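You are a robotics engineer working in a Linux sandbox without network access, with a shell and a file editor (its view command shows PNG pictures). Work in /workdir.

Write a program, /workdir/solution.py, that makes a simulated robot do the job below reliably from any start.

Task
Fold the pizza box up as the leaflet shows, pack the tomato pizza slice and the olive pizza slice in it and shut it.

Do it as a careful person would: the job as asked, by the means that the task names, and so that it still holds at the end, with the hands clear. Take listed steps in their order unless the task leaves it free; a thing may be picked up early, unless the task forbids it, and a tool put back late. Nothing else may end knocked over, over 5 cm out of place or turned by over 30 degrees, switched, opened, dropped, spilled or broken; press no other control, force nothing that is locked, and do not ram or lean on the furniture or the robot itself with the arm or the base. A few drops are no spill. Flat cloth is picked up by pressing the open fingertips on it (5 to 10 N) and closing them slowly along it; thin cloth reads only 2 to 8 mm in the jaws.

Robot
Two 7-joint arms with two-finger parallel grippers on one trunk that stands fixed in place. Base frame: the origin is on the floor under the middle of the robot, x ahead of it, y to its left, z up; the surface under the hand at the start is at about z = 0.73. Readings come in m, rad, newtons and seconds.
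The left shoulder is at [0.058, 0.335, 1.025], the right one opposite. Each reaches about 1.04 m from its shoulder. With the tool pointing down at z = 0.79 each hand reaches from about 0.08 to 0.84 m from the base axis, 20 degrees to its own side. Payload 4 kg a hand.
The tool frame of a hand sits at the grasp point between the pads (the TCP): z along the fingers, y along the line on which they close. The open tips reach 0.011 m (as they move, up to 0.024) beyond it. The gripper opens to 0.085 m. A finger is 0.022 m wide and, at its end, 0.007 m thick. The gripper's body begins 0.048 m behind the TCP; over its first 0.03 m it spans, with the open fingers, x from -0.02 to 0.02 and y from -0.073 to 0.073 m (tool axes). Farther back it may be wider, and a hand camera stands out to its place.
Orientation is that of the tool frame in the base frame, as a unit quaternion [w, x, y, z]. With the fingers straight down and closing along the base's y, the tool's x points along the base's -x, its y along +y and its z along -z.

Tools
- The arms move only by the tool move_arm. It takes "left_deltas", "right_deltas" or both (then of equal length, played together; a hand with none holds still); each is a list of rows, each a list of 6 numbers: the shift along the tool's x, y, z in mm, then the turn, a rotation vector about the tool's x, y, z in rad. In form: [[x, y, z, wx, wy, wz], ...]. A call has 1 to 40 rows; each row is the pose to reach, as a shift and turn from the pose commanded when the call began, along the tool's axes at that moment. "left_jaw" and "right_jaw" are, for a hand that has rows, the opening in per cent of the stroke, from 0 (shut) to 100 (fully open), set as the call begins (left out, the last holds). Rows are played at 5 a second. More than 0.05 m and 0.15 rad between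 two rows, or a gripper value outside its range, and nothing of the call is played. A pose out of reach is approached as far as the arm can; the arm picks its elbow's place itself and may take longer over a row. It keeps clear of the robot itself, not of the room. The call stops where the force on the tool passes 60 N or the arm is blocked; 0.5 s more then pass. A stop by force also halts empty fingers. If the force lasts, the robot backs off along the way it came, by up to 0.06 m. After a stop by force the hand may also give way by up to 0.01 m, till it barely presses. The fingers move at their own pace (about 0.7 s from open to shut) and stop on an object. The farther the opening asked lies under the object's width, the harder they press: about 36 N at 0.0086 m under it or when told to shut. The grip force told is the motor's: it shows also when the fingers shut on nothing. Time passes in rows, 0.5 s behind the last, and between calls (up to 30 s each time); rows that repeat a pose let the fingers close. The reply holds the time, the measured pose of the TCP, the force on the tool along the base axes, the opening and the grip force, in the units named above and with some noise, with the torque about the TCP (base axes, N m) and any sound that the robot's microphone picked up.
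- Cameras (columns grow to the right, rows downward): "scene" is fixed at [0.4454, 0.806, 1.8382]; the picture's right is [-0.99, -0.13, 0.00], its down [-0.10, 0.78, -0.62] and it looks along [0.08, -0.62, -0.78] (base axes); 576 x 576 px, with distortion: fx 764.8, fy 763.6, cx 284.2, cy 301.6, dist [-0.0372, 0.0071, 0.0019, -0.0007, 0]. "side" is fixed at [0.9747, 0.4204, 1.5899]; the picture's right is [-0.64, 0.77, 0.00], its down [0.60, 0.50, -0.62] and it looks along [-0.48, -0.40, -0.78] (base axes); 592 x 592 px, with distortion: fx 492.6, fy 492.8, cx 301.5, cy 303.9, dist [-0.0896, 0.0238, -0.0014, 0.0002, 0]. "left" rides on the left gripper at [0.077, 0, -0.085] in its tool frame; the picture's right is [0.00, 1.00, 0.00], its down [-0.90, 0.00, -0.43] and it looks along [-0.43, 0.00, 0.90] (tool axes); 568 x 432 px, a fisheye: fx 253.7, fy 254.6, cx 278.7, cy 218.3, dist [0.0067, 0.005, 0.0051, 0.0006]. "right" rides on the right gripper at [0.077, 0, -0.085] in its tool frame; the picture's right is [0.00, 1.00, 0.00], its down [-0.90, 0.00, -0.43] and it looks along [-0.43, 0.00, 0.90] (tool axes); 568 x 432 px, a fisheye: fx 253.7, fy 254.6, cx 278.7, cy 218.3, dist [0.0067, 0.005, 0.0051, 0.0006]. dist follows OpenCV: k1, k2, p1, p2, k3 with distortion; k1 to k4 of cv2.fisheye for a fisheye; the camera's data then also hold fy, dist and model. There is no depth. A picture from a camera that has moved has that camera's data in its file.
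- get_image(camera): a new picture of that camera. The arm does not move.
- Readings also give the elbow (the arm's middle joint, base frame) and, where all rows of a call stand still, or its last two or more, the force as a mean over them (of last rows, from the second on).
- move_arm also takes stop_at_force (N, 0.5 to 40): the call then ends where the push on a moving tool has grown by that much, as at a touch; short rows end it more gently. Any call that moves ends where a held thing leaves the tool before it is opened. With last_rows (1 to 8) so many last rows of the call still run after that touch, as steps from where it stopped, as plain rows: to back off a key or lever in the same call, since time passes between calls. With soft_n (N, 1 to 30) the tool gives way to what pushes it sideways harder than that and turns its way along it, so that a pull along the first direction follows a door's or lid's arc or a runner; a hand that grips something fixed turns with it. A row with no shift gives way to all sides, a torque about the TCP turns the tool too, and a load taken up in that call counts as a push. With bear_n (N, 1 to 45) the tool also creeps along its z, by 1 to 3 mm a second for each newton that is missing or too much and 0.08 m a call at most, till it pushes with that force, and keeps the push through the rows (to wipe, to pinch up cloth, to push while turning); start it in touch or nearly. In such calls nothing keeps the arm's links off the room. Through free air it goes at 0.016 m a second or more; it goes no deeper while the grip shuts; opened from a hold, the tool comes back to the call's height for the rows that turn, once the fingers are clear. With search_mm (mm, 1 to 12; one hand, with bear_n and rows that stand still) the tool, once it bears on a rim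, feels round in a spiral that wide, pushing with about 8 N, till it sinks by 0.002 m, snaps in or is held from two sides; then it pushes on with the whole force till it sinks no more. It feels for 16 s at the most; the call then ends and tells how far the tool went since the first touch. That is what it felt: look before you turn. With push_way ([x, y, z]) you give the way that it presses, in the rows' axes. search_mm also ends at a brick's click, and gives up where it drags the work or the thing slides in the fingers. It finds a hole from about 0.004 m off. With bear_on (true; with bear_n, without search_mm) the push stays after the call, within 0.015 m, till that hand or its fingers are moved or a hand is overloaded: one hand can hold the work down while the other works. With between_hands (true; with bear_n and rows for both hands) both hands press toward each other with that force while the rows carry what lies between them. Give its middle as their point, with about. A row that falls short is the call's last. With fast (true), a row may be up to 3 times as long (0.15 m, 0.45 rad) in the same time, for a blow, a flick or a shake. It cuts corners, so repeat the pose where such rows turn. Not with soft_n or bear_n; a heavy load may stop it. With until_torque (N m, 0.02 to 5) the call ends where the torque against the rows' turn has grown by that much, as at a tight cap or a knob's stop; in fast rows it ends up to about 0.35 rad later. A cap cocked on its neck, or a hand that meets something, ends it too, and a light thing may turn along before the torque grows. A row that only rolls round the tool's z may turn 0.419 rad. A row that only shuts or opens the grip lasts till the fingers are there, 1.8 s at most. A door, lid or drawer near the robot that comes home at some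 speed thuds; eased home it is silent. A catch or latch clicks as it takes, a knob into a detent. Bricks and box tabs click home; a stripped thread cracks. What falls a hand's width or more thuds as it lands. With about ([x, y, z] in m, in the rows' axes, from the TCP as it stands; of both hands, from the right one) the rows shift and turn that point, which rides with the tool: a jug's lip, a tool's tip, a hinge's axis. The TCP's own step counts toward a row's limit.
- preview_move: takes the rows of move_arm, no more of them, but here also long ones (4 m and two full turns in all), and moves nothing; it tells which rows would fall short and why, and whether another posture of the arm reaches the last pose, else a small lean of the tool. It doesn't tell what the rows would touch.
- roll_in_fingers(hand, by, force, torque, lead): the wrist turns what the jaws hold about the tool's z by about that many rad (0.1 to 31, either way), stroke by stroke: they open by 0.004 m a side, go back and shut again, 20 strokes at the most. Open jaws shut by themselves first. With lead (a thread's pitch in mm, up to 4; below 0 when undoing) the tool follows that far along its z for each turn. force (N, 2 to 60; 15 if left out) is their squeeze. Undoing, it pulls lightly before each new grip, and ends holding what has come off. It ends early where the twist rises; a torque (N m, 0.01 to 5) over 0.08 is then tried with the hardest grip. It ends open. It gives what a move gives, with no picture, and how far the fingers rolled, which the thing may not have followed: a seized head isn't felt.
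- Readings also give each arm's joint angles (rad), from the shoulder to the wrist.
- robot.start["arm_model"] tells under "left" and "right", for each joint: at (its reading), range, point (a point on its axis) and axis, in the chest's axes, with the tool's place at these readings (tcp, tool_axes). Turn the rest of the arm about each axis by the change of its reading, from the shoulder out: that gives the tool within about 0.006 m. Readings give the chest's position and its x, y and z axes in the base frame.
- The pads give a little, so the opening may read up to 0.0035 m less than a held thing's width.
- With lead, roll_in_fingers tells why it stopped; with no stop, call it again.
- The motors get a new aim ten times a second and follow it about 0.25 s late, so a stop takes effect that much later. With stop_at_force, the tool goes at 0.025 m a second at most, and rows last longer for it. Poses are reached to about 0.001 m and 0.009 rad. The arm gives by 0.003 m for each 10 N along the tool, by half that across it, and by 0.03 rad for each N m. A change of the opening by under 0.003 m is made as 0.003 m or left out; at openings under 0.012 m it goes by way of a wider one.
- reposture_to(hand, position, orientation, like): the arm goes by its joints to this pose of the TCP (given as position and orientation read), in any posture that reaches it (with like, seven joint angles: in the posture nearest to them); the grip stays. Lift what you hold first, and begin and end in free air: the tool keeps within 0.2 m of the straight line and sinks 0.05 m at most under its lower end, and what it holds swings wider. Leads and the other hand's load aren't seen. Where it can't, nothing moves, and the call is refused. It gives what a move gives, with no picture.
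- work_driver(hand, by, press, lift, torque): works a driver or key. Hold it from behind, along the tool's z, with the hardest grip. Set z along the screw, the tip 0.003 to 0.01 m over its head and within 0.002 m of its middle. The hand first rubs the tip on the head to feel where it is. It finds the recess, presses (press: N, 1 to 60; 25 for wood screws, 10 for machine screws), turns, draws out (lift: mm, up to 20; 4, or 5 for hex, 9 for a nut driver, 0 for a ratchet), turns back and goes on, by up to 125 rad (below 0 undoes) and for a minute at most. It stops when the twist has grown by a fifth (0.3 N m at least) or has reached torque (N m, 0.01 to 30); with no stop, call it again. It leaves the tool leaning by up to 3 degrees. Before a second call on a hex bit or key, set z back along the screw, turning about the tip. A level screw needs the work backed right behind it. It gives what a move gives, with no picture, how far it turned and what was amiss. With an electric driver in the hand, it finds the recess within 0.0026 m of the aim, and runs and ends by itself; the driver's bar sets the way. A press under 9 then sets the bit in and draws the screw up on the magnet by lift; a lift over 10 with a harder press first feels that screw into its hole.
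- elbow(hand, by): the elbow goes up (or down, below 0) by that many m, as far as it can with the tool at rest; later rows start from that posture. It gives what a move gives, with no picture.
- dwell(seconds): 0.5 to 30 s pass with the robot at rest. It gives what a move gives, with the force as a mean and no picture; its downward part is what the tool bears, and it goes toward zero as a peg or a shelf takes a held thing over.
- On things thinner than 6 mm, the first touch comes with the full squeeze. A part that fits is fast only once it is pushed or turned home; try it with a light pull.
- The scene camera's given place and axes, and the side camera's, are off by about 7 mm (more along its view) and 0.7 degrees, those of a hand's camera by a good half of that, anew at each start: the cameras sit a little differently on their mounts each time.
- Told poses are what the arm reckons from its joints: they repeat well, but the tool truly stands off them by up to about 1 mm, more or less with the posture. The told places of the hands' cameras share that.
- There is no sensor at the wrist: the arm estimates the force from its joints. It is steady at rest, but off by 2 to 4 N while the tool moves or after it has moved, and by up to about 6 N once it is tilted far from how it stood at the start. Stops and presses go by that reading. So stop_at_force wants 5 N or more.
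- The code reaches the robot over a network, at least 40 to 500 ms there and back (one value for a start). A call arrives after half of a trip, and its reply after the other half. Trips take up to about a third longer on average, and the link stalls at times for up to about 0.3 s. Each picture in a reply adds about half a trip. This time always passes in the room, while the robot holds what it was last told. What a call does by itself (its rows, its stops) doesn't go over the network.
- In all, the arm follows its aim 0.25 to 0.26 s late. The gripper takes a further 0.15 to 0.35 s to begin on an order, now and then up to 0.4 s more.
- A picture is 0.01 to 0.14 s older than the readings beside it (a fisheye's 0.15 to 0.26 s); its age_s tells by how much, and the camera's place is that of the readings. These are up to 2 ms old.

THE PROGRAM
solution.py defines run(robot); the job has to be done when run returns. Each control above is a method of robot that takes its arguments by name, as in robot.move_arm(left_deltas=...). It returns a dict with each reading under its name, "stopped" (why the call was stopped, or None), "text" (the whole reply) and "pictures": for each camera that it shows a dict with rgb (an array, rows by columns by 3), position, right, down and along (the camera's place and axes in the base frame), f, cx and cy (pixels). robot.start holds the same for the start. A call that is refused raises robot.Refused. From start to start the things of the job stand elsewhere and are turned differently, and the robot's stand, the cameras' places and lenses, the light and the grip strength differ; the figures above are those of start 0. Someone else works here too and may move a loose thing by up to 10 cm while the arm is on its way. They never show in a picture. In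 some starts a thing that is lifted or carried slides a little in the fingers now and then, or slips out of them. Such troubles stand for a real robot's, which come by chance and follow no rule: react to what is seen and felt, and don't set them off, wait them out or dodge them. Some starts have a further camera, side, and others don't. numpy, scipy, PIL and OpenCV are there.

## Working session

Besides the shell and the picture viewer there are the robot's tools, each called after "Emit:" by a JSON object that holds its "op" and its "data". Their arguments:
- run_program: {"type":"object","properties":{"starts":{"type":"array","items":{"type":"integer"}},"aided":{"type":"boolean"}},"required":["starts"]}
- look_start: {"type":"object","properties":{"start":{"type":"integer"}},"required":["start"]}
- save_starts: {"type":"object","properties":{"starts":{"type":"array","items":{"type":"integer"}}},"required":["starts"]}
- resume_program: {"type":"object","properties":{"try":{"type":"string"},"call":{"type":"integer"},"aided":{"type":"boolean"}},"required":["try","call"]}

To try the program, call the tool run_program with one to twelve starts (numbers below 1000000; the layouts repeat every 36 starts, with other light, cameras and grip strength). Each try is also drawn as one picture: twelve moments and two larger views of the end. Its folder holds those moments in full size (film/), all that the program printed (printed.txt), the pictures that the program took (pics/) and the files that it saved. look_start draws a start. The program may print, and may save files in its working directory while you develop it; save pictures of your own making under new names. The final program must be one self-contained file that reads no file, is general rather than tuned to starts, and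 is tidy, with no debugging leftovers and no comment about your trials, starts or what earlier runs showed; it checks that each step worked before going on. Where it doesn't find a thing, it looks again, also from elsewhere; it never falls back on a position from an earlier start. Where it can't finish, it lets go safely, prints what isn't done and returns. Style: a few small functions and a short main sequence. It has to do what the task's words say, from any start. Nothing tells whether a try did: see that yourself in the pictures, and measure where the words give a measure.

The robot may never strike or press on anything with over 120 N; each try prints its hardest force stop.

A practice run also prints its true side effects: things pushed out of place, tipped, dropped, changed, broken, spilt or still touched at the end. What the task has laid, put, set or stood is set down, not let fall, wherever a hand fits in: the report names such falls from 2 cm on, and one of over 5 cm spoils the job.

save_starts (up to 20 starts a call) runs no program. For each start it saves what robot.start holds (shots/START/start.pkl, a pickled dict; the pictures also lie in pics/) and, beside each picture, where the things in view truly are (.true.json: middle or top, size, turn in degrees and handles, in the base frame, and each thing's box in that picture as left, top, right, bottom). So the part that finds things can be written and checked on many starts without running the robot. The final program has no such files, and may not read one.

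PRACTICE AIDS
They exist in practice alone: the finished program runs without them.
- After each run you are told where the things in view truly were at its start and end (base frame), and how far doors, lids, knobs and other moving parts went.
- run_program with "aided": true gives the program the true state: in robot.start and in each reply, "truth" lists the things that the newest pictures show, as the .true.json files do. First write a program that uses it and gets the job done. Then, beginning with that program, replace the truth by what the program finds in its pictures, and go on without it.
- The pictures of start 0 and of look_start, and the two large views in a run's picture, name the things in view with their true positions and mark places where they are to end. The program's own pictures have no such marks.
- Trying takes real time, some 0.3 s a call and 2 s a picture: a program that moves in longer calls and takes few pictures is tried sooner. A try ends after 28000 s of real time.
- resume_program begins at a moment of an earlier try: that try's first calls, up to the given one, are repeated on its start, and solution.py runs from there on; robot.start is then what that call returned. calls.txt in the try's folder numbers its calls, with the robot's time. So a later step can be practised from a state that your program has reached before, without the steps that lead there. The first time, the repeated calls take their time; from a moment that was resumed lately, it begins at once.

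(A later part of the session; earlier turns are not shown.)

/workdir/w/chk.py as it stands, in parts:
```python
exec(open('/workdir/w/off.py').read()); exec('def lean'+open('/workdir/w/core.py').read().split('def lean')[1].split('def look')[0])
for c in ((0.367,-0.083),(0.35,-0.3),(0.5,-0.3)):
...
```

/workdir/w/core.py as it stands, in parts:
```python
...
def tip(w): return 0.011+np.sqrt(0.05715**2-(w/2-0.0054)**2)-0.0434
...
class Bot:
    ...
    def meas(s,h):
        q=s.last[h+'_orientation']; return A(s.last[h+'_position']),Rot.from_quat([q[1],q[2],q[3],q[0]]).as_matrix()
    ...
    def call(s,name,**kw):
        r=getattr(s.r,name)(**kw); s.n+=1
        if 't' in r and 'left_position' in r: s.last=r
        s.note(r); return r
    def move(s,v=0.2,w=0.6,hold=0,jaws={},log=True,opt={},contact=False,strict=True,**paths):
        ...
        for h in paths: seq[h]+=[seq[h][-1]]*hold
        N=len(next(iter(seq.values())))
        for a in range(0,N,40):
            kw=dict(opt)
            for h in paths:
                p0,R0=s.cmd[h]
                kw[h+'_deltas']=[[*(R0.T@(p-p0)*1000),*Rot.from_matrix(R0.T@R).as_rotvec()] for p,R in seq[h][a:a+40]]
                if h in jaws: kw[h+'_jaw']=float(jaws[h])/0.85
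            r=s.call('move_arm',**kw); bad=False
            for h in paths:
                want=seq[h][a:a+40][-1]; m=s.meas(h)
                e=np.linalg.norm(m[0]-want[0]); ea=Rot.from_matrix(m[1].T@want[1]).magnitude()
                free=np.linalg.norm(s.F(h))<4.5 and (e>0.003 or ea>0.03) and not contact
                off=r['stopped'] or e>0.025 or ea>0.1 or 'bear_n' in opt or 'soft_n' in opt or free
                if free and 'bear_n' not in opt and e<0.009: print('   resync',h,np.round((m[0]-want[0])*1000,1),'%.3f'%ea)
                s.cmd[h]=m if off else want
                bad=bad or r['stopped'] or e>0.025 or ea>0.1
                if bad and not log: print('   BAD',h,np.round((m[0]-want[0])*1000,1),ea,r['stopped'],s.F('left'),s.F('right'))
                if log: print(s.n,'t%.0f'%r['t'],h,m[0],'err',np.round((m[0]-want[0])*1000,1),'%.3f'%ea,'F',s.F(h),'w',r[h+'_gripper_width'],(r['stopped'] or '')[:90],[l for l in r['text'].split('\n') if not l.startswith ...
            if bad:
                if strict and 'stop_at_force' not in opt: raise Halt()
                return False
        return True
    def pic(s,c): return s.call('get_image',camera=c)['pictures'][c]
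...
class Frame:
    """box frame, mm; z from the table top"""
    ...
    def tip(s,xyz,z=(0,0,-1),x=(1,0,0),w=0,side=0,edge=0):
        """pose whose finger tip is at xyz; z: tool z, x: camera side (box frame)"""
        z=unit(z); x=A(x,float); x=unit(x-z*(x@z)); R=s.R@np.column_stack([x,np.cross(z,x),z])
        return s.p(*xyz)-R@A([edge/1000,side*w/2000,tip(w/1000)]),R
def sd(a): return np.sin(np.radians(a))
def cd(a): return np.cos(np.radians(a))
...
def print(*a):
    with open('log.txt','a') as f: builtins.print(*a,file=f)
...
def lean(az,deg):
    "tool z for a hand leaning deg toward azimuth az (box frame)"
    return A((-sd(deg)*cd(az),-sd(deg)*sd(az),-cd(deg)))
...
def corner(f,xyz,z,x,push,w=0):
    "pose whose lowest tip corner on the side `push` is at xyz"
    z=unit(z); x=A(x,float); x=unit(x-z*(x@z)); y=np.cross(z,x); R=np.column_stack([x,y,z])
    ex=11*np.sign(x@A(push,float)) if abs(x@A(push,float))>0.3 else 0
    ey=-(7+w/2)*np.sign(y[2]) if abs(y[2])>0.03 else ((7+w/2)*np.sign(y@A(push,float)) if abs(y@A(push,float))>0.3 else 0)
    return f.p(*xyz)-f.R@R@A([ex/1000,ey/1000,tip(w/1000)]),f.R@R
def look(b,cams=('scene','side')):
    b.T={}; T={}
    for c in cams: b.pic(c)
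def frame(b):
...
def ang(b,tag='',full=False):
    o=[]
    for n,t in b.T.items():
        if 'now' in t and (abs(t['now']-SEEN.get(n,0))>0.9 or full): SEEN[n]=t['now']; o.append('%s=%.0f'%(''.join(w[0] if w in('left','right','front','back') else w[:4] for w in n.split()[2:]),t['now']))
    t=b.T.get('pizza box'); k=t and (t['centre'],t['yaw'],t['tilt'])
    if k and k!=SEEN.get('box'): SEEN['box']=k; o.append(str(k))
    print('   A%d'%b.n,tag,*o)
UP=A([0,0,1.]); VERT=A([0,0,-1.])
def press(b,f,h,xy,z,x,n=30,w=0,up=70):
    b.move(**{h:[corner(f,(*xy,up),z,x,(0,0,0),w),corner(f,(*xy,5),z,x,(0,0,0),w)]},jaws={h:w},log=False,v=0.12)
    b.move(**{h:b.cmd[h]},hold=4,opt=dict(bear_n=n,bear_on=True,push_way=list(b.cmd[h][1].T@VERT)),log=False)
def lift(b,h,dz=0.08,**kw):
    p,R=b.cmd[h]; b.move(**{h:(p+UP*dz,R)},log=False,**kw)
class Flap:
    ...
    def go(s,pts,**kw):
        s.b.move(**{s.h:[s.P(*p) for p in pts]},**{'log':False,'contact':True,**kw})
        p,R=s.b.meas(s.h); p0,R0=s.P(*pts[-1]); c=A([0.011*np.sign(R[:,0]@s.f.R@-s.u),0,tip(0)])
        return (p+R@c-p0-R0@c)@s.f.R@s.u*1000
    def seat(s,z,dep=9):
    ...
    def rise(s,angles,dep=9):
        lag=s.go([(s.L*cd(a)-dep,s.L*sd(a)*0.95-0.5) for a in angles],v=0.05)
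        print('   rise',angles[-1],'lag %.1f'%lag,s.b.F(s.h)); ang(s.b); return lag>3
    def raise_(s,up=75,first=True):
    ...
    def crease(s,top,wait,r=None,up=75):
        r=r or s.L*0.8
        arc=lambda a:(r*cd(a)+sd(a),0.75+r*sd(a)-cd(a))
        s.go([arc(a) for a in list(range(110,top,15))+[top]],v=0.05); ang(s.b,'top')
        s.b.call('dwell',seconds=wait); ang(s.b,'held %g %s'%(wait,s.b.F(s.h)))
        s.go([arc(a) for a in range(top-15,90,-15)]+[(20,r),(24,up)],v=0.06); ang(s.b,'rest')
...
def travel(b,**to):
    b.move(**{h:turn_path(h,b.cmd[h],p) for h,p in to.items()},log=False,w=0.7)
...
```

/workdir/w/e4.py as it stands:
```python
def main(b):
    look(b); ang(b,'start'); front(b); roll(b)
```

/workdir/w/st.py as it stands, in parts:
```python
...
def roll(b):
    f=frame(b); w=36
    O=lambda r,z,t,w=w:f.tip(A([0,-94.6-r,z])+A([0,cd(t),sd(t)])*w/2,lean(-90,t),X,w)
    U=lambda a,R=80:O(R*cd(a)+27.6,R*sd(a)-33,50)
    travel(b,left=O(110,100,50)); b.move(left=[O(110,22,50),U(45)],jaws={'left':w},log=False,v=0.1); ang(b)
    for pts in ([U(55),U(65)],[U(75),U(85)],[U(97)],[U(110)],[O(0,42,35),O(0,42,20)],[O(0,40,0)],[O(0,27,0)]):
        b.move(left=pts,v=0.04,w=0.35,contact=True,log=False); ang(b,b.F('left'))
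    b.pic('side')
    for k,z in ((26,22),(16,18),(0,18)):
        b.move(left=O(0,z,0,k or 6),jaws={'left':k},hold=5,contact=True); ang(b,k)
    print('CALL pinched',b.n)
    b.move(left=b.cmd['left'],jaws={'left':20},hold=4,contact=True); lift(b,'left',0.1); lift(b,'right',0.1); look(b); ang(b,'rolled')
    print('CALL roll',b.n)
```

```bash
cd /workdir; python - <<'E'
s=open('w/core.py').read()
s=s.replace("""            r=s.call('move_arm',**kw); bad=False
""","""            r=s.call('move_arm',**kw); bad=False
            extra=[l for l in r['text'].split('\\n') if l and not l.startswith(('stopped','t:','left_','right_','chest','left joints','right joints'))]
            if extra and not log: print('   TEXT',s.n,extra)
            if r['stopped'] and 'left the tool' in r['stopped']:
                print('   left the tool')
                for h in paths: s.cmd[h]=s.meas(h)
                return s.move(v,w,hold,jaws,log,opt,contact,strict,**{h:seq[h][-1] for h in paths})
""")
open('w/core.py','w').write(s)
s=open('w/st.py').read()
s+='''
def grab(b,f):
    P=lambda z,w:f.tip((0,-92.3,z),x=X,w=w)
    travel(b,left=P(90,40)); b.move(left=P(20,40),jaws={'left':40},v=0.1,log=False); b.move(left=P(20,6),jaws={'left':0},hold=6,contact=True)
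def carry(b,f,g):
    p,R=b.cmd['left']; D=g.R@f.R.T
    b.move(left=(g.c+D@(p-f.c),D@R),v=0.08,w=0.3,contact=True,log=False)
    b.move(left=b.cmd['left'],jaws={'left':30},hold=4,contact=True,log=False); lift(b,'left',0.1); ang(b,'carried')
    return g
def wings(b,f):
    travel(b,right=corner(f,(-25,275,90),lean(90,40),X,(0,0,0)),left=f.tip((150,245,110),x=X))
    press(b,f,'right',(-25,275),lean(90,40),X)
    F=Flap(b,f,'left',(87.3,245),(1,0),43.7,X); F.raise_(); F.crease(160,12)
    lift(b,'left',0.05); lift(b,'right',0.12); look(b); f=frame(b)
    grab(b,f); f=carry(b,f,Frame((0.31,-0.03),180)); look(b); f=frame(b)
    travel(b,left=corner(f,(0,215,110),lean(-90,45),X,(0,0,0)),right=f.tip((-150,245,110),x=X))
    press(b,f,'left',(0,215),lean(-90,45),X)
    F=Flap(b,f,'right',(-87.3,245),(-1,0),43.7,X); F.raise_(); F.crease(160,12)
    print('CALL wings',b.n); x=(0,-1,0)
    travel(b,right=f.tip((0,390,100),x=x))
    F=Flap(b,f,'right',(0,328.2),(0,1),43.8,x); F.raise_(); F.crease(168,12)
    print('CALL flap',b.n)
def lid(b):
    lift(b,'left',0.1); look(b); f=frame(b); x=(0,-1,0)
    travel(b,left=corner(f,(0,0,120),lean(-90,30),X,(0,0,0))); press(b,f,'left',(0,0),lean(-90,30),X)
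    F=Flap(b,f,'right',(0,94.7),(0,1),234.5,x)
    F.go([(245,60)],v=0.1); F.seat(25); F.rise([0.25,0.5,0.8,1.2,1.7,2.3,3,3.7,4.5,5.3,7,9]); F.rise([12,16,20,25,30])
    lift(b,'left',0.0)
    pol=lambda R,a:(R*cd(a),R*sd(a))
    for p in ((222,40),(220,50),(218,60),(216,72),(215,85)): F.go([pol(*p)],v=0.08); ang(b,'%s %s'%(p,b.F('right')))
    b.call('dwell',seconds=6)
    F.go([pol(215,a) for a in (70,55,42)]+[(215,140)],v=0.08); ang(b,'lid rest'); lift(b,'left',0.1); look(b); ang(b,'free')
    print('CALL lid',b.n)
def shut(b):
    f=frame(b); x=(0,-1,0)
    travel(b,left=corner(f,(0,-125,120),lean(-90,45),X,(0,0,0))); b.move(left=[corner(f,(0,Y,25),lean(-90,45),X,(0,0,0)) for Y in (-125,-106)],v=0.08,log=False)
    F=Flap(b,f,'right',(0,94.7),(0,1),234.5,x); pol=lambda R,a:(R*cd(a),R*sd(a))
    F.go([pol(205,a) for a in (42,55,70,85,100)],v=0.08); ang(b,'up')
    for a in (115,130,140,150,158,165,170,175,180):
        F.go([(150*cd(a)+sd(a),52.5+150*sd(a)-cd(a))],v=0.05); ang(b,'%s %s %s'%(a,b.F('right'),b.F('left')))
        if a in (140,165): b.pic('side')
    F.go([(-150,51)],v=0.02); ang(b,b.F('right')); b.call('dwell',seconds=5); b.pic('side')
    lift(b,'right',0.2); ang(b,'off'); lift(b,'left',0.15); b.call('dwell',seconds=5); look(b); ang(b,'final',True)
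'''
open('w/st.py','w').write(s)
open('w/e4.py','w').write('''def main(b):
    look(b); ang(b,'start'); f=frame(b)
    b.move(left=f.tip((0,-91.6,18),x=X,w=6),jaws={'left':0},hold=6,contact=True); ang(b,'pinch')
    lift(b,'right',0.12); f=carry(b,f,Frame((0.36,-0.03),180)); look(b); f=frame(b); print('CALL tray',b.n)
    wings(b,f); lid(b); shut(b)
''')
E
cat w/core.py w/st.py w/e4.py > solution.py; tail -4 runs/023_start4/calls.txt
```

```text
130 267.6 s move_arm
131 269.3 s move_arm
132 269.6 s get_image
133 270.1 s get_image
```

Emit:
{"op": "resume_program", "data": {"try": "023_start4", "call": 131, "aided": true}}

```text
start 4: the program ran to its end; ended at 331 s after 41 calls; force stops 0; side effects: white table is still touched; pizza box left side is still touched; picture: runs/024_start4/film.png
truly, at the start (base frame, m): pizza box middle [0.367, -0.083, 0.731], turned 180.0 degrees; tomato pizza slice middle [0.317, 0.289, 0.75], turned 62.0 degrees; pizza box inside top [0.367, -0.084, 0.732], turned 180.0 degrees; olive pizza slice middle [0.394, 0.251, 0.75], turned 67.0 degrees; serving board middle [0.355, 0.27, 0.736], turned -26.0 degrees; bottle pump middle [0.501, 0.57, 0.796], turned 0.0 degrees; pizza box left side middle [0.484, -0.084, 0.731], turned to 0.0 degrees (shut 90.0, open 0.0); pizza box left front ear middle [0.485, 0.038, 0.731], turned to -0.0 degrees (shut 90.0, open 0.0); pizza box left back ear middle [0.483, -0.204, 0.731], turned to 0.0 degrees (shut 90.0, open 0.0); pizza box front wall middle [0.368, 0.038, 0.731], turned to -0.0 degrees (shut 90.0, open 0.0); pizza box back wall middle [0.366, -0.204, 0.731], turned to -0.0 degrees (shut 90.0, open 0.0); pizza box leaflet middle [0.732, -0.117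, 0.863], turned -72.0 degrees; pizza box wall top middle [0.368, 0.066, 0.731], turned to -0.0 degrees (shut 90.0, open 0.0); pizza box inner wall middle [0.369, 0.094, 0.731], turned to -0.0 degrees (shut 90.0, open 0.0); pizza box right side middle [0.25, -0.082, 0.731], turned to 0.0 degrees (shut 90.0, open 0.0); palm brush middle [0.58, 0.575, 0.774], turned 90.0 degrees
truly, at the end (base frame, m): pizza box middle [0.274, -0.298, 0.731], turned -176.0 degrees; tomato pizza slice middle [0.317, 0.289, 0.75], turned 62.0 degrees; pizza box inside top [0.274, -0.299, 0.732], turned -176.0 degrees; olive pizza slice middle [0.394, 0.251, 0.75], turned 67.0 degrees; pizza box left side middle [0.364, -0.291, 0.757], turned to 91.4 degrees (shut 90.0, open 0.0); pizza box left front ear middle [0.328, -0.201, 0.756], turned to 88.8 degrees (shut 90.0, open 0.0); pizza box inner wall middle [0.265, -0.185, 0.785], turned to 62.1 degrees (shut 90.0, open 0.0); pizza box front wall middle [0.265, -0.184, 0.748], turned to 41.4 degrees (shut 90.0, open 0.0); pizza box left back ear middle [0.344, -0.387, 0.756], turned to 85.8 degrees (shut 90.0, open 0.0); pizza box wall top middle [0.264, -0.165, 0.768], turned to 40.8 degrees (shut 90.0, open 0.0); pizza box right front ear middle [0.205, -0.209, 0.757], turned to 86.9 degrees (shut 90.0, open 0.0); pizza box right side middle [0.183, -0.305, 0.757], turned to 89.6 degrees (shut 90.0, open 0.0); pizza box back wall middle [0.283, -0.418, 0.731], turned to 0.0 degrees (shut 90.0, open 0.0); pizza box right back ear middle [0.218, -0.398, 0.757], turned to 82.5 degrees (shut 90.0, open 0.0); pizza box left lid wing middle [0.401, -0.531, 0.731], turned to 1.3 degrees (shut 90.0, open 0.0); pizza box lid middle [0.292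, -0.535, 0.731], turned to -0.0 degrees (shut 90.0, open 0.0)
truly, parts that move: pizza box left side turns from 90 (shut) to 0 (open) degrees: 0 at the start, 0 to 91.5 on the way, 91.4 at the end; pizza box left front ear turns from 90 (shut) to 0 (open) degrees: -0 at the start, -0 to 124 on the way, 88.8 at the end; pizza box left back ear turns from 90 (shut) to 0 (open) degrees: 0 at the start, 0 to 86.9 on the way, 85.8 at the end; pizza box front wall turns from 90 (shut) to 0 (open) degrees: -0 at the start, -0.1 to 91.2 on the way, 41.4 at the end; pizza box back wall turns from 90 (shut) to 0 (open) degrees: -0 at the start, -0.3 to 3 on the way, 0 at the end; pizza box wall top turns from 90 (shut) to 0 (open) degrees: -0 at the start, -0 to 74.6 on the way, 40.8 at the end; pizza box inner wall turns from 90 (shut) to 0 (open) degrees: -0 at the start, -0 to 107.8 on the way, 62.1 at the end; pizza box right side turns from 90 (shut) to 0 (open) degrees: 0 at the start, 0 to 90.8 on the way, 89.6 at the end
```

```bash
cd /workdir; d=$(ls -d runs/* | tail -1); echo $d; cut -c1-200 $d/log.txt
```

```text
runs/024_start4
   A2 start walltop=75 innewall=90 fwall=90 rfear=91 lfear=91 lbear=87 rbear=84 lside=88 rside=88 ([0.375, -0.115, 0.731], 175.0, 0)
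   FRAME 0.3752 -0.1154 175.4 n=5
3 t272 left [ 0.3823 -0.0236  0.774 ] err [-0.3  0.5  1.3] 0.009 F [-2.9  3.9  5.4] w 0.0065  
   A3 pinch walltop=73 innewall=108 rfear=90 lfear=90
   A7 carried walltop=52 innewall=84 fwall=86 bwall=3 lid=3 ([0.36, -0.011, 0.803], -180.0, 15)
   FRAME 0.3610 -0.0110 180.0 n=5
CALL tray 9
   seat lag 12.7 [-15.9   4.8  29.4]
   seat lag 8.6 [-12.1   2.3  28.6]
   rise 22 lag 1.8 [-4.1 -0.7  5.2]
   A17  walltop=38 innewall=81 fwall=51 rfear=108 lfear=108 lbear=86 bwall=1 rbear=83 rside=91 lside=91 lid=-0 llidwing=2 ([0.259, -0.304, 0.736], -172.0, 3)
   seat lag 11.9 [-15.5   5.6  31.4]
   seat lag 8.6 [-11.8   5.2  31.6]
   rise 22 lag -0.2 [-1.3  0.9 -0.2]
   A21  walltop=42 innewall=65 fwall=50 rfear=88 lfear=88 lside=90 ([0.269, -0.298, 0.731], -174.0, 0)
   seat lag 1.9 [-4.1  1.8  5.4]
   seat lag 1.3 [-4.6  1.8  6. ]
   seat lag 1.6 [-4.3  1.   5. ]
   seat lag 1.2 [-3.4  2.2  4.3]
   rise 22 lag -0.5 [-1.6  1.3  0.4]
   A27  innewall=62 fwall=41 lfear=89 rside=90 lside=91 ([0.273, -0.298, 0.731], -175.0, 0)
   seat lag 1.2 [-3.2 -0.3  4.3]
   seat lag 1.7 [-3.3  0.4  5. ]
   seat lag 0.8 [-2.9  1.1  5.8]
   seat lag 2.3 [-4.4  1.2  6.2]
   rise 22 lag -0.2 [ 0.1  0.3 -0.9]
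   A33 
   seat lag 1.4 [-3.9  1.1  5.3]
   seat lag 1.9 [-4.4  1.1  4.9]
   seat lag 1.1 [-5.   0.8  4.9]
   seat lag 1.1 [-3.   0.5  6. ]
   rise 22 lag -0.5 [-0.8  1.4  0.1]
   A39  ([0.274, -0.298, 0.731], -176.0, 0)
HALT
   A41 end
```

```bash
cd /workdir; cat > w/e4.py <<'E'
def main(b):
    look(b); ang(b,'start'); f=frame(b)
    print(b.last['text'])
    b.move(left=f.tip((0,-91.6,18),x=X,w=6),jaws={'left':5},hold=6,contact=True); ang(b,'pinch'); print(b.last['text'])
    for z in (15,12,9,6):
        b.move(left=f.tip((0,-91.6,z),x=X,w=6),hold=2,contact=True,v=0.02); ang(b,z)
    b.move(left=b.meas('left'),jaws={'left':0},hold=6,contact=True); ang(b,'hard')
    b.move(left=b.meas('left'),jaws={'left':12},hold=6,contact=True); ang(b,'12')
    b.move(left=b.meas('left'),jaws={'left':24},hold=6,contact=True); ang(b,'24'); b.pic('left')
E
cat w/core.py w/st.py w/e4.py > solution.py
```

```text
(no output)
```

Emit:
{"op": "resume_program", "data": {"try": "023_start4", "call": 131, "aided": true}}

```text
start 4: the program ran to its end; ended at 287 s after 13 calls; force stops 0; side effects: pizza box is still touched; pizza box inner is still touched; picture: runs/025_start4/film.png
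truly, at the start (base frame, m): pizza box middle [0.367, -0.083, 0.731], turned 180.0 degrees; tomato pizza slice middle [0.317, 0.289, 0.75], turned 62.0 degrees; pizza box inside top [0.367, -0.084, 0.732], turned 180.0 degrees; olive pizza slice middle [0.394, 0.251, 0.75], turned 67.0 degrees; serving board middle [0.355, 0.27, 0.736], turned -26.0 degrees; bottle pump middle [0.501, 0.57, 0.796], turned 0.0 degrees; pizza box left side middle [0.484, -0.084, 0.731], turned to 0.0 degrees (shut 90.0, open 0.0); pizza box left front ear middle [0.485, 0.038, 0.731], turned to -0.0 degrees (shut 90.0, open 0.0); pizza box left back ear middle [0.483, -0.204, 0.731], turned to 0.0 degrees (shut 90.0, open 0.0); pizza box front wall middle [0.368, 0.038, 0.731], turned to -0.0 degrees (shut 90.0, open 0.0); pizza box back wall middle [0.366, -0.204, 0.731], turned to -0.0 degrees (shut 90.0, open 0.0); pizza box leaflet middle [0.732, -0.117, 0.863], turned -72.0 degrees; pizza box wall top middle [0.368, 0.066, 0.731], turned to -0.0 degrees (shut 90.0, open 0.0); pizza box inner wall middle [0.369, 0.094, 0.731], turned to -0.0 degrees (shut 90.0, open 0.0); pizza box right side middle [0.25, -0.082, 0.731], turned to 0.0 degrees (shut 90.0, open 0.0); palm brush middle [0.58, 0.575, 0.774], turned 90.0 degrees
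truly, at the end (base frame, m): pizza box middle [0.375, -0.115, 0.731], turned 175.0 degrees; tomato pizza slice middle [0.317, 0.289, 0.75], turned 62.0 degrees; pizza box inside top [0.375, -0.117, 0.732], turned 175.0 degrees; olive pizza slice middle [0.394, 0.251, 0.75], turned 67.0 degrees; pizza box front wall middle [0.383, -0.021, 0.757], turned to 89.1 degrees (shut 90.0, open 0.0); pizza box inner wall middle [0.382, -0.031, 0.76], turned to 100.3 degrees (shut 90.0, open 0.0); pizza box wall top middle [0.382, -0.023, 0.784], turned to 66.9 degrees (shut 90.0, open 0.0); pizza box left front ear middle [0.445, -0.028, 0.757], turned to 89.6 degrees (shut 90.0, open 0.0); pizza box back wall middle [0.366, -0.236, 0.731], turned to 0.3 degrees (shut 90.0, open 0.0); pizza box left back ear middle [0.431, -0.214, 0.757], turned to 86.8 degrees (shut 90.0, open 0.0); pizza box right back ear middle [0.304, -0.205, 0.757], turned to 83.6 degrees (shut 90.0, open 0.0); pizza box left side middle [0.466, -0.123, 0.757], turned to 88.7 degrees (shut 90.0, open 0.0); pizza box right side middle [0.284, -0.108, 0.757], turned to 88.7 degrees (shut 90.0, open 0.0); pizza box lid middle [0.356, -0.352, 0.731], turned to -0.3 degrees (shut 90.0, open 0.0); pizza box left lid wing middle [0.464, -0.365, 0.731], turned to 0.6 degrees (shut 90.0, open 0.0); pizza box right lid wing middle [0.248, -0.348, 0.731], turned to 0.7 degrees (shut 90.0, open 0.0)
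truly, parts that move: pizza box left side turns from 90 (shut) to 0 (open) degrees: 0 at the start, 0 to 88.8 on the way, 88.7 at the end; pizza box left front ear turns from 90 (shut) to 0 (open) degrees: -0 at the start, -0 to 91.2 on the way, 89.6 at the end; pizza box left back ear turns from 90 (shut) to 0 (open) degrees: 0 at the start, 0 to 86.8 on the way, 86.8 at the end; pizza box front wall turns from 90 (shut) to 0 (open) degrees: -0 at the start, -0 to 90.3 on the way, 89.1 at the end; pizza box back wall turns from 90 (shut) to 0 (open) degrees: -0 at the start, -0 to 0.3 on the way, 0.3 at the end; pizza box wall top turns from 90 (shut) to 0 (open) degrees: -0 at the start, -0 to 74.6 on the way, 66.9 at the end; pizza box inner wall turns from 90 (shut) to 0 (open) degrees: -0 at the start, -0 to 107.4 on the way, 100.3 at the end; pizza box right side turns from 90 (shut) to 0 (open) degrees: 0 at the start, 0 to 88.8 on the way, 88.7 at the end
```

```bash
cd /workdir; d=$(ls -d runs/* | tail -1); echo $d; cut -c1-200 $d/log.txt | grep -v '^right_\|^chest\|joint\|elbow'
```

```text
runs/025_start4
   A2 start walltop=75 innewall=90 fwall=90 lfear=91 lbear=87 rbear=84 lside=88 rside=88 ([0.375, -0.115, 0.731], 175.0, 0)
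   FRAME 0.3752 -0.1154 175.4 n=5
t: 269.3
left_position: [0.3817, -0.0281, 0.7743]
left_orientation: [-0.001, 0.999, -0.039, 0.0]
left_contact_force: [0.2, 2.0, 1.7]
left_mean force: [-0.87, 3.85, 5.44]
left_moment: [-0.4, -0.26, 0.06]
left_gripper_width: 0.0156
left_grasp_force: 2.2
stopped in row 3 (left hand): the held thing left the tool; the commanded pose is now the measured one
3 t272 left [ 0.3823 -0.0234  0.774 ] err [-0.3  0.7  1.3] 0.006 F [-1.9  3.6  4.6] w 0.0065  
   A3 pinch walltop=73 innewall=107 lfear=90
t: 272.5
left_position: [0.3823, -0.0234, 0.774]
left_orientation: [-0.002, 0.999, -0.038, -0.001]
left_contact_force: [-1.9, 3.6, 4.6]
left_mean force: [-1.92, 3.66, 4.53]
left_moment: [0.0, -0.25, -0.14]
left_gripper_width: 0.0065
left_grasp_force: 4.1
4 t274 left [ 0.3823 -0.0232  0.7729] err [-0.3  0.9  3.2] 0.003 F [-2.5  4.   7. ] w 0.0065  
   A4 15
5 t275 left [ 0.3831 -0.0234  0.7695] err [0.5 0.7 2.8] 0.003 F [-2.5  4.   5.5] w 0.0065  
   A5 12
6 t277 left [ 0.3832 -0.0235  0.7671] err [0.6 0.6 3.4] 0.005 F [-1.1  3.9  5.6] w 0.0065  
   A6 9
7 t278 left [ 0.383  -0.0234  0.7643] err [0.4 0.7 3.6] 0.005 F [-1.9  4.7  7.5] w 0.0065  
   A7 6
8 t280 left [ 0.383  -0.0233  0.7638] err [ 0.   0.1 -0.5] 0.000 F [-1.   1.7  1.4] w 0.0065  
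   A8 hard
9 t283 left [ 0.3827 -0.0234  0.7641] err [-0.3 -0.1  0.3] 0.003 F [-2.2  0.4  1.4] w 0.0124  
   A9 12 walltop=70 innewall=105
10 t285 left [ 0.3825 -0.0235  0.7644] err [-0.2 -0.1  0.3] 0.002 F [-1.5  0.7  1.7] w 0.0244  
   A10 24 walltop=67 innewall=100 fwall=89
   A13 end
```

```bash
cd /workdir; cat > w/e4.py <<'E'
def main(b):
    look(b); ang(b,'start'); f=frame(b)
    b.move(left=f.tip((0,-91.6,22),x=X,w=6),jaws={'left':0},hold=6,contact=True); ang(b,'pinch %s'%b.last['left_grasp_force'])
    for z in (18,14,10,6):
        b.move(left=f.tip((0,-91.6,z),x=X,w=6),hold=2,contact=True,v=0.02); ang(b,z)
    p,R=b.meas('left'); b.move(left=(p+UP*0.004,R),contact=True); 
    b.move(left=b.meas('left'),jaws={'left':8},hold=6,contact=True); ang(b,'8')
    lift(b,'right',0.1); x=(0,-1,0)
    travel(b,right=corner(f,(55,-88,110),lean(80,55),(1,0,0),(0,0,0)))
    for z in (58,52,50,48,46):
        b.move(right=corner(f,(55,-91,z),lean(80,55),(1,0,0),(0,0,0)),contact=True,v=0.03,hold=2); ang(b,z)
    b.pic('right'); b.pic('side')
    b.move(left=b.meas('left'),jaws={'left':0},hold=6,contact=True); ang(b,'hard')
    b.move(left=b.meas('left'),jaws={'left':24},hold=6,contact=True); ang(b,'24'); b.pic('left')
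E
cat w/core.py w/st.py w/e4.py > solution.py; python - <<'E'
import cv2,glob,numpy as np
f=sorted(glob.glob('/workdir/runs/025_start4/pics/*_left.png'))[-1]; print(f)
cv2.imwrite('/workdir/w/a.png',np.clip(cv2.resize(cv2.imread(f),None,fx=1.6,fy=1.6)*2.0,0,255).astype(np.uint8))
E
```

```text
/workdir/runs/025_start4/pics/178_left.png
```

View /workdir/w/a.png

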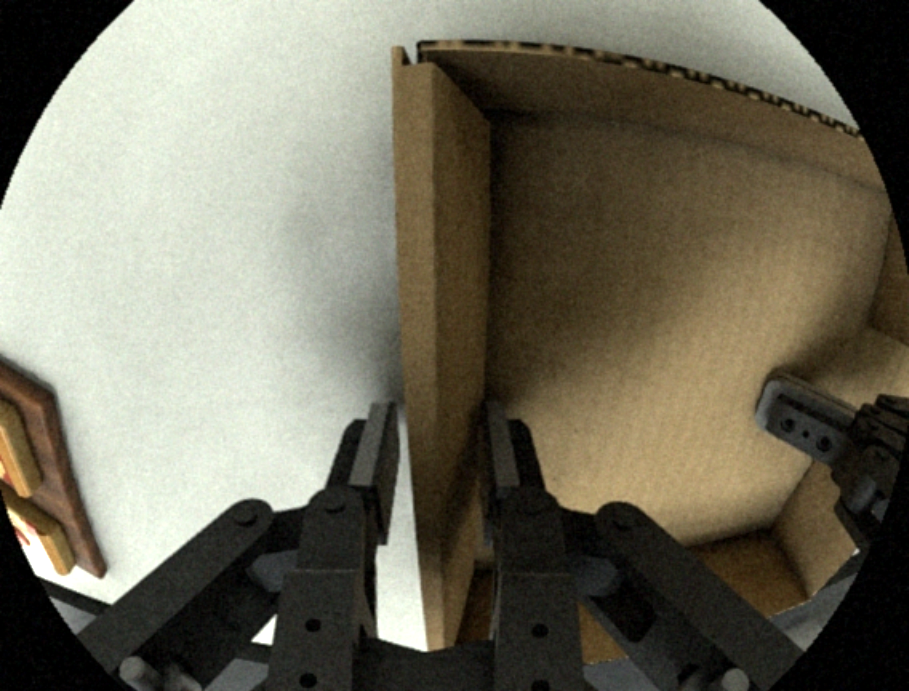

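```bash
cd /workdir; sed -i 's/lean(80,55),(1,0,0)/lean(90,60),X/g; s/(55,-88,110)/(60,-88,110)/; s/(55,-91,z)/(60,-91,z)/' w/e4.py; cat w/core.py w/st.py w/e4.py > solution.py
```

```text
(no output)
```

Emit:
{"op": "resume_program", "data": {"try": "023_start4", "call": 131, "aided": true}}

```text
start 4: the program ran to its end; ended at 301 s after 23 calls; force stops 0; side effects: none; picture: runs/026_start4/film.png
truly, at the start (base frame, m): pizza box middle [0.367, -0.083, 0.731], turned 180.0 degrees; tomato pizza slice middle [0.317, 0.289, 0.75], turned 62.0 degrees; pizza box inside top [0.367, -0.084, 0.732], turned 180.0 degrees; olive pizza slice middle [0.394, 0.251, 0.75], turned 67.0 degrees; serving board middle [0.355, 0.27, 0.736], turned -26.0 degrees; bottle pump middle [0.501, 0.57, 0.796], turned 0.0 degrees; pizza box left side middle [0.484, -0.084, 0.731], turned to 0.0 degrees (shut 90.0, open 0.0); pizza box left front ear middle [0.485, 0.038, 0.731], turned to -0.0 degrees (shut 90.0, open 0.0); pizza box left back ear middle [0.483, -0.204, 0.731], turned to 0.0 degrees (shut 90.0, open 0.0); pizza box front wall middle [0.368, 0.038, 0.731], turned to -0.0 degrees (shut 90.0, open 0.0); pizza box back wall middle [0.366, -0.204, 0.731], turned to -0.0 degrees (shut 90.0, open 0.0); pizza box leaflet middle [0.732, -0.117, 0.863], turned -72.0 degrees; pizza box wall top middle [0.368, 0.066, 0.731], turned to -0.0 degrees (shut 90.0, open 0.0); pizza box inner wall middle [0.369, 0.094, 0.731], turned to -0.0 degrees (shut 90.0, open 0.0); pizza box right side middle [0.25, -0.082, 0.731], turned to 0.0 degrees (shut 90.0, open 0.0); palm brush middle [0.58, 0.575, 0.774], turned 90.0 degrees
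truly, at the end (base frame, m): pizza box middle [0.375, -0.111, 0.731], turned 175.0 degrees; tomato pizza slice middle [0.317, 0.289, 0.75], turned 62.0 degrees; pizza box inside top [0.375, -0.112, 0.732], turned 175.0 degrees; olive pizza slice middle [0.394, 0.251, 0.75], turned 67.0 degrees; pizza box wall top middle [0.384, -0.018, 0.784], turned to 76.7 degrees (shut 90.0, open 0.0); pizza box inner wall middle [0.384, -0.021, 0.758], turned to 102.3 degrees (shut 90.0, open 0.0); pizza box front wall middle [0.384, -0.016, 0.757], turned to 89.6 degrees (shut 90.0, open 0.0); pizza box left front ear middle [0.446, -0.024, 0.757], turned to 89.6 degrees (shut 90.0, open 0.0); pizza box right side middle [0.284, -0.102, 0.757], turned to 88.8 degrees (shut 90.0, open 0.0); pizza box left side middle [0.467, -0.119, 0.757], turned to 88.8 degrees (shut 90.0, open 0.0); pizza box right back ear middle [0.303, -0.2, 0.757], turned to 83.5 degrees (shut 90.0, open 0.0); pizza box left back ear middle [0.43, -0.21, 0.757], turned to 86.7 degrees (shut 90.0, open 0.0); pizza box back wall middle [0.364, -0.231, 0.731], turned to -0.1 degrees (shut 90.0, open 0.0); serving board middle [0.355, 0.27, 0.736], turned -26.0 degrees; pizza box lid middle [0.354, -0.347, 0.731], turned to 0.1 degrees (shut 90.0, open 0.0); pizza box right lid wing middle [0.245, -0.341, 0.731], turned to 0.7 degrees (shut 90.0, open 0.0)
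truly, parts that move: pizza box left side turns from 90 (shut) to 0 (open) degrees: 0 at the start, 0 to 88.8 on the way, 88.8 at the end; pizza box left front ear turns from 90 (shut) to 0 (open) degrees: -0 at the start, -0 to 91.2 on the way, 89.6 at the end; pizza box left back ear turns from 90 (shut) to 0 (open) degrees: 0 at the start, 0 to 86.8 on the way, 86.7 at the end; pizza box front wall turns from 90 (shut) to 0 (open) degrees: -0 at the start, -0 to 90.4 on the way, 89.6 at the end; pizza box back wall turns from 90 (shut) to 0 (open) degrees: -0 at the start, -0.7 to 0.7 on the way, -0.1 at the end; pizza box wall top turns from 90 (shut) to 0 (open) degrees: -0 at the start, -0 to 76.7 on the way, 76.7 at the end; pizza box inner wall turns from 90 (shut) to 0 (open) degrees: -0 at the start, -0 to 112.4 on the way, 102.3 at the end; pizza box right side turns from 90 (shut) to 0 (open) degrees: 0 at the start, 0 to 88.8 on the way, 88.8 at the end
```

```bash
cd /workdir; d=$(ls -d runs/* | tail -1); echo $d; cut -c1-200 $d/log.txt
```

```text
runs/026_start4
   A2 start walltop=75 innewall=90 fwall=90 lfear=91 lbear=87 rbear=84 lside=88 rside=88 ([0.375, -0.115, 0.731], 175.0, 0)
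   FRAME 0.3752 -0.1154 175.4 n=5
3 t272 left [ 0.3823 -0.0235  0.7751] err [-0.3  0.6 -1.6] 0.009 F [-2.9  2.7 -4.6] w 0.0065  
   A3 pinch 34.9 walltop=72 innewall=108 lfear=90
4 t274 left [ 0.3824 -0.0236  0.7751] err [-0.2  0.5  2.4] 0.009 F [-3.8  4.7  1.6] w 0.0065  
   A4 18
5 t275 left [ 0.3825 -0.0236  0.7751] err [-0.1  0.5  6.4] 0.009 F [-6.6  7.2 11.9] w 0.0065  
   A5 14 walltop=71 innewall=109
6 t277 left [ 0.3826 -0.0237  0.7751] err [ 0.   0.4 10.4] 0.009 F [-7.8  9.  20.2] w 0.0065  
   A6 10 ([0.375, -0.116, 0.731], 175.0, 0)
7 t278 left [ 0.3827 -0.0238  0.775 ] err [ 0.1  0.3 14.3] 0.009 F [-8.8 10.5 25.3] w 0.0065  
   A7 6
8 t279 left [ 0.3825 -0.0236  0.7764] err [-0.2  0.2 -2.6] 0.000 F [-1.4  0.8 -6.3] w 0.0065  
9 t282 left [ 0.3823 -0.024   0.776 ] err [-0.2 -0.4 -0.4] 0.002 F [-0.9 -0.4  0.1] w 0.0079  
   A9 8 walltop=64 innewall=112
12 t289 right [ 0.3207 -0.0372  0.8063] err [-0.6  0.3 -0. ] 0.003 F [-2.6  2.   0. ] w 0.0  
   A12 58 ([0.376, -0.115, 0.731], 175.0, 0)
13 t290 right [ 0.3212 -0.0373  0.8012] err [-0.1  0.2  0.9] 0.003 F [-2.   2.7  3.1] w 0.0  
   A13 52
14 t292 right [ 0.3208 -0.0374  0.8003] err [-0.5  0.1  2. ] 0.006 F [-1.9  1.9  6.7] w 0.0  
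   A14 50 walltop=70 innewall=107
15 t293 right [ 0.321  -0.0372  0.7998] err [-0.3  0.3  3.5] 0.008 F [-1.8  1.6  9.7] w 0.0  
   A15 48 walltop=74 innewall=103
16 t294 right [ 0.3209 -0.0383  0.7988] err [-0.4 -0.8  4.5] 0.008 F [-1.8 -0.9 12.1] w 0.0  
   A16 46 ([0.376, -0.115, 0.732], 175.0, 0)
19 t298 left [ 0.3831 -0.0227  0.7763] err [0.1 0.7 0.1] 0.004 F [0.5 3.2 1.1] w 0.0065  
   A19 hard walltop=73 innewall=107 ([0.375, -0.115, 0.731], 175.0, 0)
20 t300 left [ 0.3831 -0.0227  0.7763] err [0. 0. 0.] 0.000 F [-0.2  0.3 -0.4] w 0.0244  
   A20 24 walltop=77 innewall=102 ([0.375, -0.111, 0.731], 175.0, 0)
   A23 end
```

```bash
cd /workdir; cat runs/026_start4/printed.txt | head; grep -il click runs/026_start4/* 2>/dev/null; python - <<'E'
import cv2,glob,numpy as np
f=[sorted(glob.glob('/workdir/runs/026_start4/pics/*_%s.png'%c))[-1] for c in ('left','right')]; print(f)
cv2.imwrite('/workdir/w/a.png',np.clip(cv2.resize(np.hstack([cv2.imread(x) for x in f]),None,fx=1.3,fy=1.3)*2.0,0,255).astype(np.uint8))
E
```

```text
['/workdir/runs/026_start4/pics/188_left.png', '/workdir/runs/026_start4/pics/184_right.png']
```

View /workdir/w/a.png

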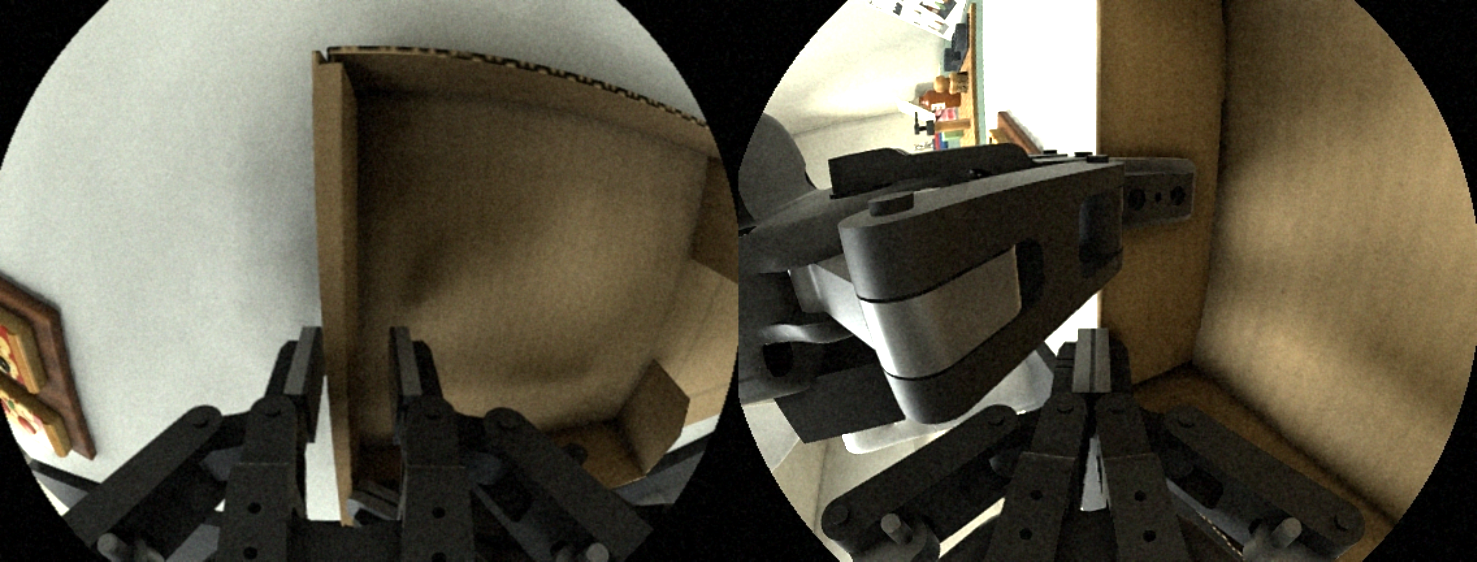

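```bash
cd /workdir; python - <<'E'
s=open('w/st.py').read()
a=s.index('    for pts in ([U(55)'); c=s.index('def grab')
s=s[:a]+'''    b.move(left=[U(a) for a in (55,65,75,85,97,108)],v=0.04,w=0.35,contact=True,log=False); ang(b,b.F('left'))
    for z,t,k in ((43,40,30),(45,28,24),(46,15,19),(46,0,15),(40,0,15),(30,0,15),(22,0,11),(16,0,8)):
        b.move(left=O(0,z,t,k),jaws={'left':k},hold=2,v=0.03,w=0.35,contact=True,log=False); ang(b,'%s %s %s %s'%((z,t,k),b.F('left'),b.last['left_gripper_width'],b.last['left_grasp_force']))
    b.move(left=O(0,16,0,6),jaws={'left':0},hold=5,contact=True); ang(b,'pinch'); print(list(b.last))
    print('CALL pinched',b.n)
    b.move(left=b.cmd['left'],jaws={'left':24},hold=4,contact=True); ang(b,'open'); b.call('dwell',seconds=5); b.pic('left'); ang(b,'later')
'''+s[c:]
open('w/st.py','w').write(s)
open('w/e4.py','w').write('''def main(b):
    look(b); ang(b,'start'); roll(b)
''')
E
cat w/core.py w/st.py w/e4.py > solution.py
```

```text
(no output)
```

Emit:
{"op": "resume_program", "data": {"try": "023_start4", "call": 119, "aided": true}}

```text
start 4: the program ran to its end; ended at 286 s after 20 calls; force stops 0; side effects: pizza box is still touched; pizza box inner is still touched; picture: runs/027_start4/film.png
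truly, at the start (base frame, m): pizza box middle [0.367, -0.083, 0.731], turned 180.0 degrees; tomato pizza slice middle [0.317, 0.289, 0.75], turned 62.0 degrees; pizza box inside top [0.367, -0.084, 0.732], turned 180.0 degrees; olive pizza slice middle [0.394, 0.251, 0.75], turned 67.0 degrees; serving board middle [0.355, 0.27, 0.736], turned -26.0 degrees; bottle pump middle [0.501, 0.57, 0.796], turned 0.0 degrees; pizza box left side middle [0.484, -0.084, 0.731], turned to 0.0 degrees (shut 90.0, open 0.0); pizza box left front ear middle [0.485, 0.038, 0.731], turned to -0.0 degrees (shut 90.0, open 0.0); pizza box left back ear middle [0.483, -0.204, 0.731], turned to 0.0 degrees (shut 90.0, open 0.0); pizza box front wall middle [0.368, 0.038, 0.731], turned to -0.0 degrees (shut 90.0, open 0.0); pizza box back wall middle [0.366, -0.204, 0.731], turned to -0.0 degrees (shut 90.0, open 0.0); pizza box leaflet middle [0.732, -0.117, 0.863], turned -72.0 degrees; pizza box wall top middle [0.368, 0.066, 0.731], turned to -0.0 degrees (shut 90.0, open 0.0); pizza box inner wall middle [0.369, 0.094, 0.731], turned to -0.0 degrees (shut 90.0, open 0.0); pizza box right side middle [0.25, -0.082, 0.731], turned to 0.0 degrees (shut 90.0, open 0.0); palm brush middle [0.58, 0.575, 0.774], turned 90.0 degrees
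truly, at the end (base frame, m): pizza box middle [0.375, -0.115, 0.731], turned 175.0 degrees; tomato pizza slice middle [0.317, 0.289, 0.75], turned 62.0 degrees; pizza box inside top [0.375, -0.117, 0.732], turned 175.0 degrees; olive pizza slice middle [0.394, 0.251, 0.75], turned 67.0 degrees; pizza box wall top middle [0.383, -0.022, 0.783], turned to 96.0 degrees (shut 90.0, open 0.0); pizza box inner wall middle [0.381, -0.039, 0.761], turned to 51.1 degrees (shut 90.0, open 0.0); pizza box front wall middle [0.383, -0.021, 0.757], turned to 88.8 degrees (shut 90.0, open 0.0); pizza box left front ear middle [0.444, -0.028, 0.756], turned to 89.6 degrees (shut 90.0, open 0.0); pizza box back wall middle [0.366, -0.236, 0.731], turned to 0.3 degrees (shut 90.0, open 0.0); pizza box left back ear middle [0.431, -0.214, 0.756], turned to 86.8 degrees (shut 90.0, open 0.0); pizza box right back ear middle [0.305, -0.205, 0.756], turned to 83.6 degrees (shut 90.0, open 0.0); pizza box left side middle [0.466, -0.123, 0.757], turned to 90.5 degrees (shut 90.0, open 0.0); pizza box right side middle [0.285, -0.108, 0.757], turned to 90.5 degrees (shut 90.0, open 0.0); pizza box lid middle [0.356, -0.352, 0.731], turned to -0.3 degrees (shut 90.0, open 0.0); pizza box left lid wing middle [0.464, -0.365, 0.731], turned to 0.6 degrees (shut 90.0, open 0.0); pizza box right lid wing middle [0.248, -0.348, 0.731], turned to 0.7 degrees (shut 90.0, open 0.0)
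truly, parts that move: pizza box left side turns from 90 (shut) to 0 (open) degrees: 0 at the start, 0 to 90.6 on the way, 90.5 at the end; pizza box left front ear turns from 90 (shut) to 0 (open) degrees: -0 at the start, -0 to 95.3 on the way, 89.6 at the end; pizza box left back ear turns from 90 (shut) to 0 (open) degrees: 0 at the start, 0 to 86.9 on the way, 86.8 at the end; pizza box front wall turns from 90 (shut) to 0 (open) degrees: -0 at the start, -0.1 to 90.8 on the way, 88.8 at the end; pizza box back wall turns from 90 (shut) to 0 (open) degrees: -0 at the start, -0 to 0.3 on the way, 0.3 at the end; pizza box wall top turns from 90 (shut) to 0 (open) degrees: -0 at the start, -0 to 103.1 on the way, 96 at the end; pizza box inner wall turns from 90 (shut) to 0 (open) degrees: -0 at the start, -0 to 60.2 on the way, 51.1 at the end; pizza box right side turns from 90 (shut) to 0 (open) degrees: 0 at the start, 0 to 90.6 on the way, 90.5 at the end
```

```bash
cd /workdir; d=$(ls -d runs/* | tail -1); echo $d; cut -c1-400 $d/log.txt
```

```text
runs/027_start4
   A2 start lbear=87 rbear=84 innewall=8 lside=85 rside=86 walltop=20 fwall=51 rfear=87 lfear=86 ([0.375, -0.116, 0.731], 175.0, 0)
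   FRAME 0.3748 -0.1156 175.4 n=5
   A4 
   A5 [1.2 3.2 2.4] innewall=14 walltop=33 fwall=91 rfear=93 lfear=92
   A6 (43, 40, 30) [-1.6  2.   3.6] 0.03 0.8 innewall=18 walltop=48 rfear=96 lfear=94
   A7 (45, 28, 24) [-2.5  2.4  4.3] 0.0223 0.8 lside=86 walltop=62 ([0.375, -0.115, 0.731], 175.0, 0)
   left the tool
   A9 (46, 15, 19) [-3.   3.2  6.3] 0.0187 0.5 lside=88 rside=88 walltop=77 rfear=94
   A10 (46, 0, 15) [-1.7  4.   6.6] 0.0139 3.6 innewall=19 lside=90 rside=90 walltop=96 rfear=93 lfear=93
   A11 (40, 0, 15) [-2.4  4.7 10.9] 0.0139 3.3 innewall=24 walltop=103
   A12 (30, 0, 15) [0.4 4.1 8.4] 0.0144 4.2 innewall=53 rfear=92 lfear=92
   A13 (22, 0, 11) [-2.2  4.3 17.9] 0.0137 9.5 innewall=59 walltop=102 ([0.375, -0.116, 0.731], 175.0, 0)
   A14 (16, 0, 8) [-3.3  3.5 26.8] 0.0137 21.2 rfear=90 lfear=90
15 t276 left [ 0.3842 -0.027   0.7839] err [ 2.  -2.7 13.2] 0.012 F [-3.   3.5 25.8] w 0.0137  
   A15 pinch innewall=60
['stopped', 'text', 't', 'left_position', 'left_orientation', 'left_contact_force', 'left_mean force', 'left_moment', 'left_gripper_width', 'left_grasp_force', 'left_joint angles', 'left_elbow', 'right_position', 'right_orientation', 'right_contact_force', 'right_mean force', 'right_still pressing with', 'right_moment', 'right_gripper_width', 'right_grasp_force', 'right_joint angles', 'right_elbow
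CALL pinched 15
16 t279 left [ 0.3848 -0.0275  0.7845] err [ 2.6 -3.2 13.8] 0.009 F [-0.6  0.3  2.7] w 0.024  
   A16 open innewall=51 walltop=96 fwall=89 ([0.375, -0.115, 0.731], 175.0, 0)
   A18 later
   A20 end
```

```bash
cd /workdir; cat > w/e4.py <<'E'
def main(b):
    look(b); ang(b,'start'); f=frame(b)
    O=lambda r,z,w:f.tip((0,-94.6-r+w/2,z),x=X,w=w)
    st=lambda t:ang(b,'%s %s %s %s'%(t,b.F('left'),b.last['left_gripper_width'],b.last['left_grasp_force']))
    b.move(left=O(3,24,24),contact=True,log=False,v=0.03); st('up')
    b.move(left=O(2,14,30),jaws={'left':30},hold=3,contact=True,log=False,v=0.03); st('wide')
    b.move(left=O(2,6,30),hold=1,contact=True,log=False,v=0.03); st('low')
    b.move(left=O(1,6,22),jaws={'left':22},hold=3,contact=True,log=False,v=0.03); st(22)
    b.move(left=O(1,8,10),jaws={'left':0},hold=6,contact=True,log=False,v=0.03); st(0)
    for z in (11,14):
        if b.last['left_gripper_width']>0.008: b.move(left=O(1,z,8),hold=3,contact=True,log=False,v=0.03); st(z)
    b.move(left=b.cmd['left'],jaws={'left':24},hold=4,contact=True); ang(b,'open'); b.call('dwell',seconds=5); b.pic('left'); ang(b,'later')
E
cat w/core.py w/st.py w/e4.py > solution.py
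```

```text
(no output)
```

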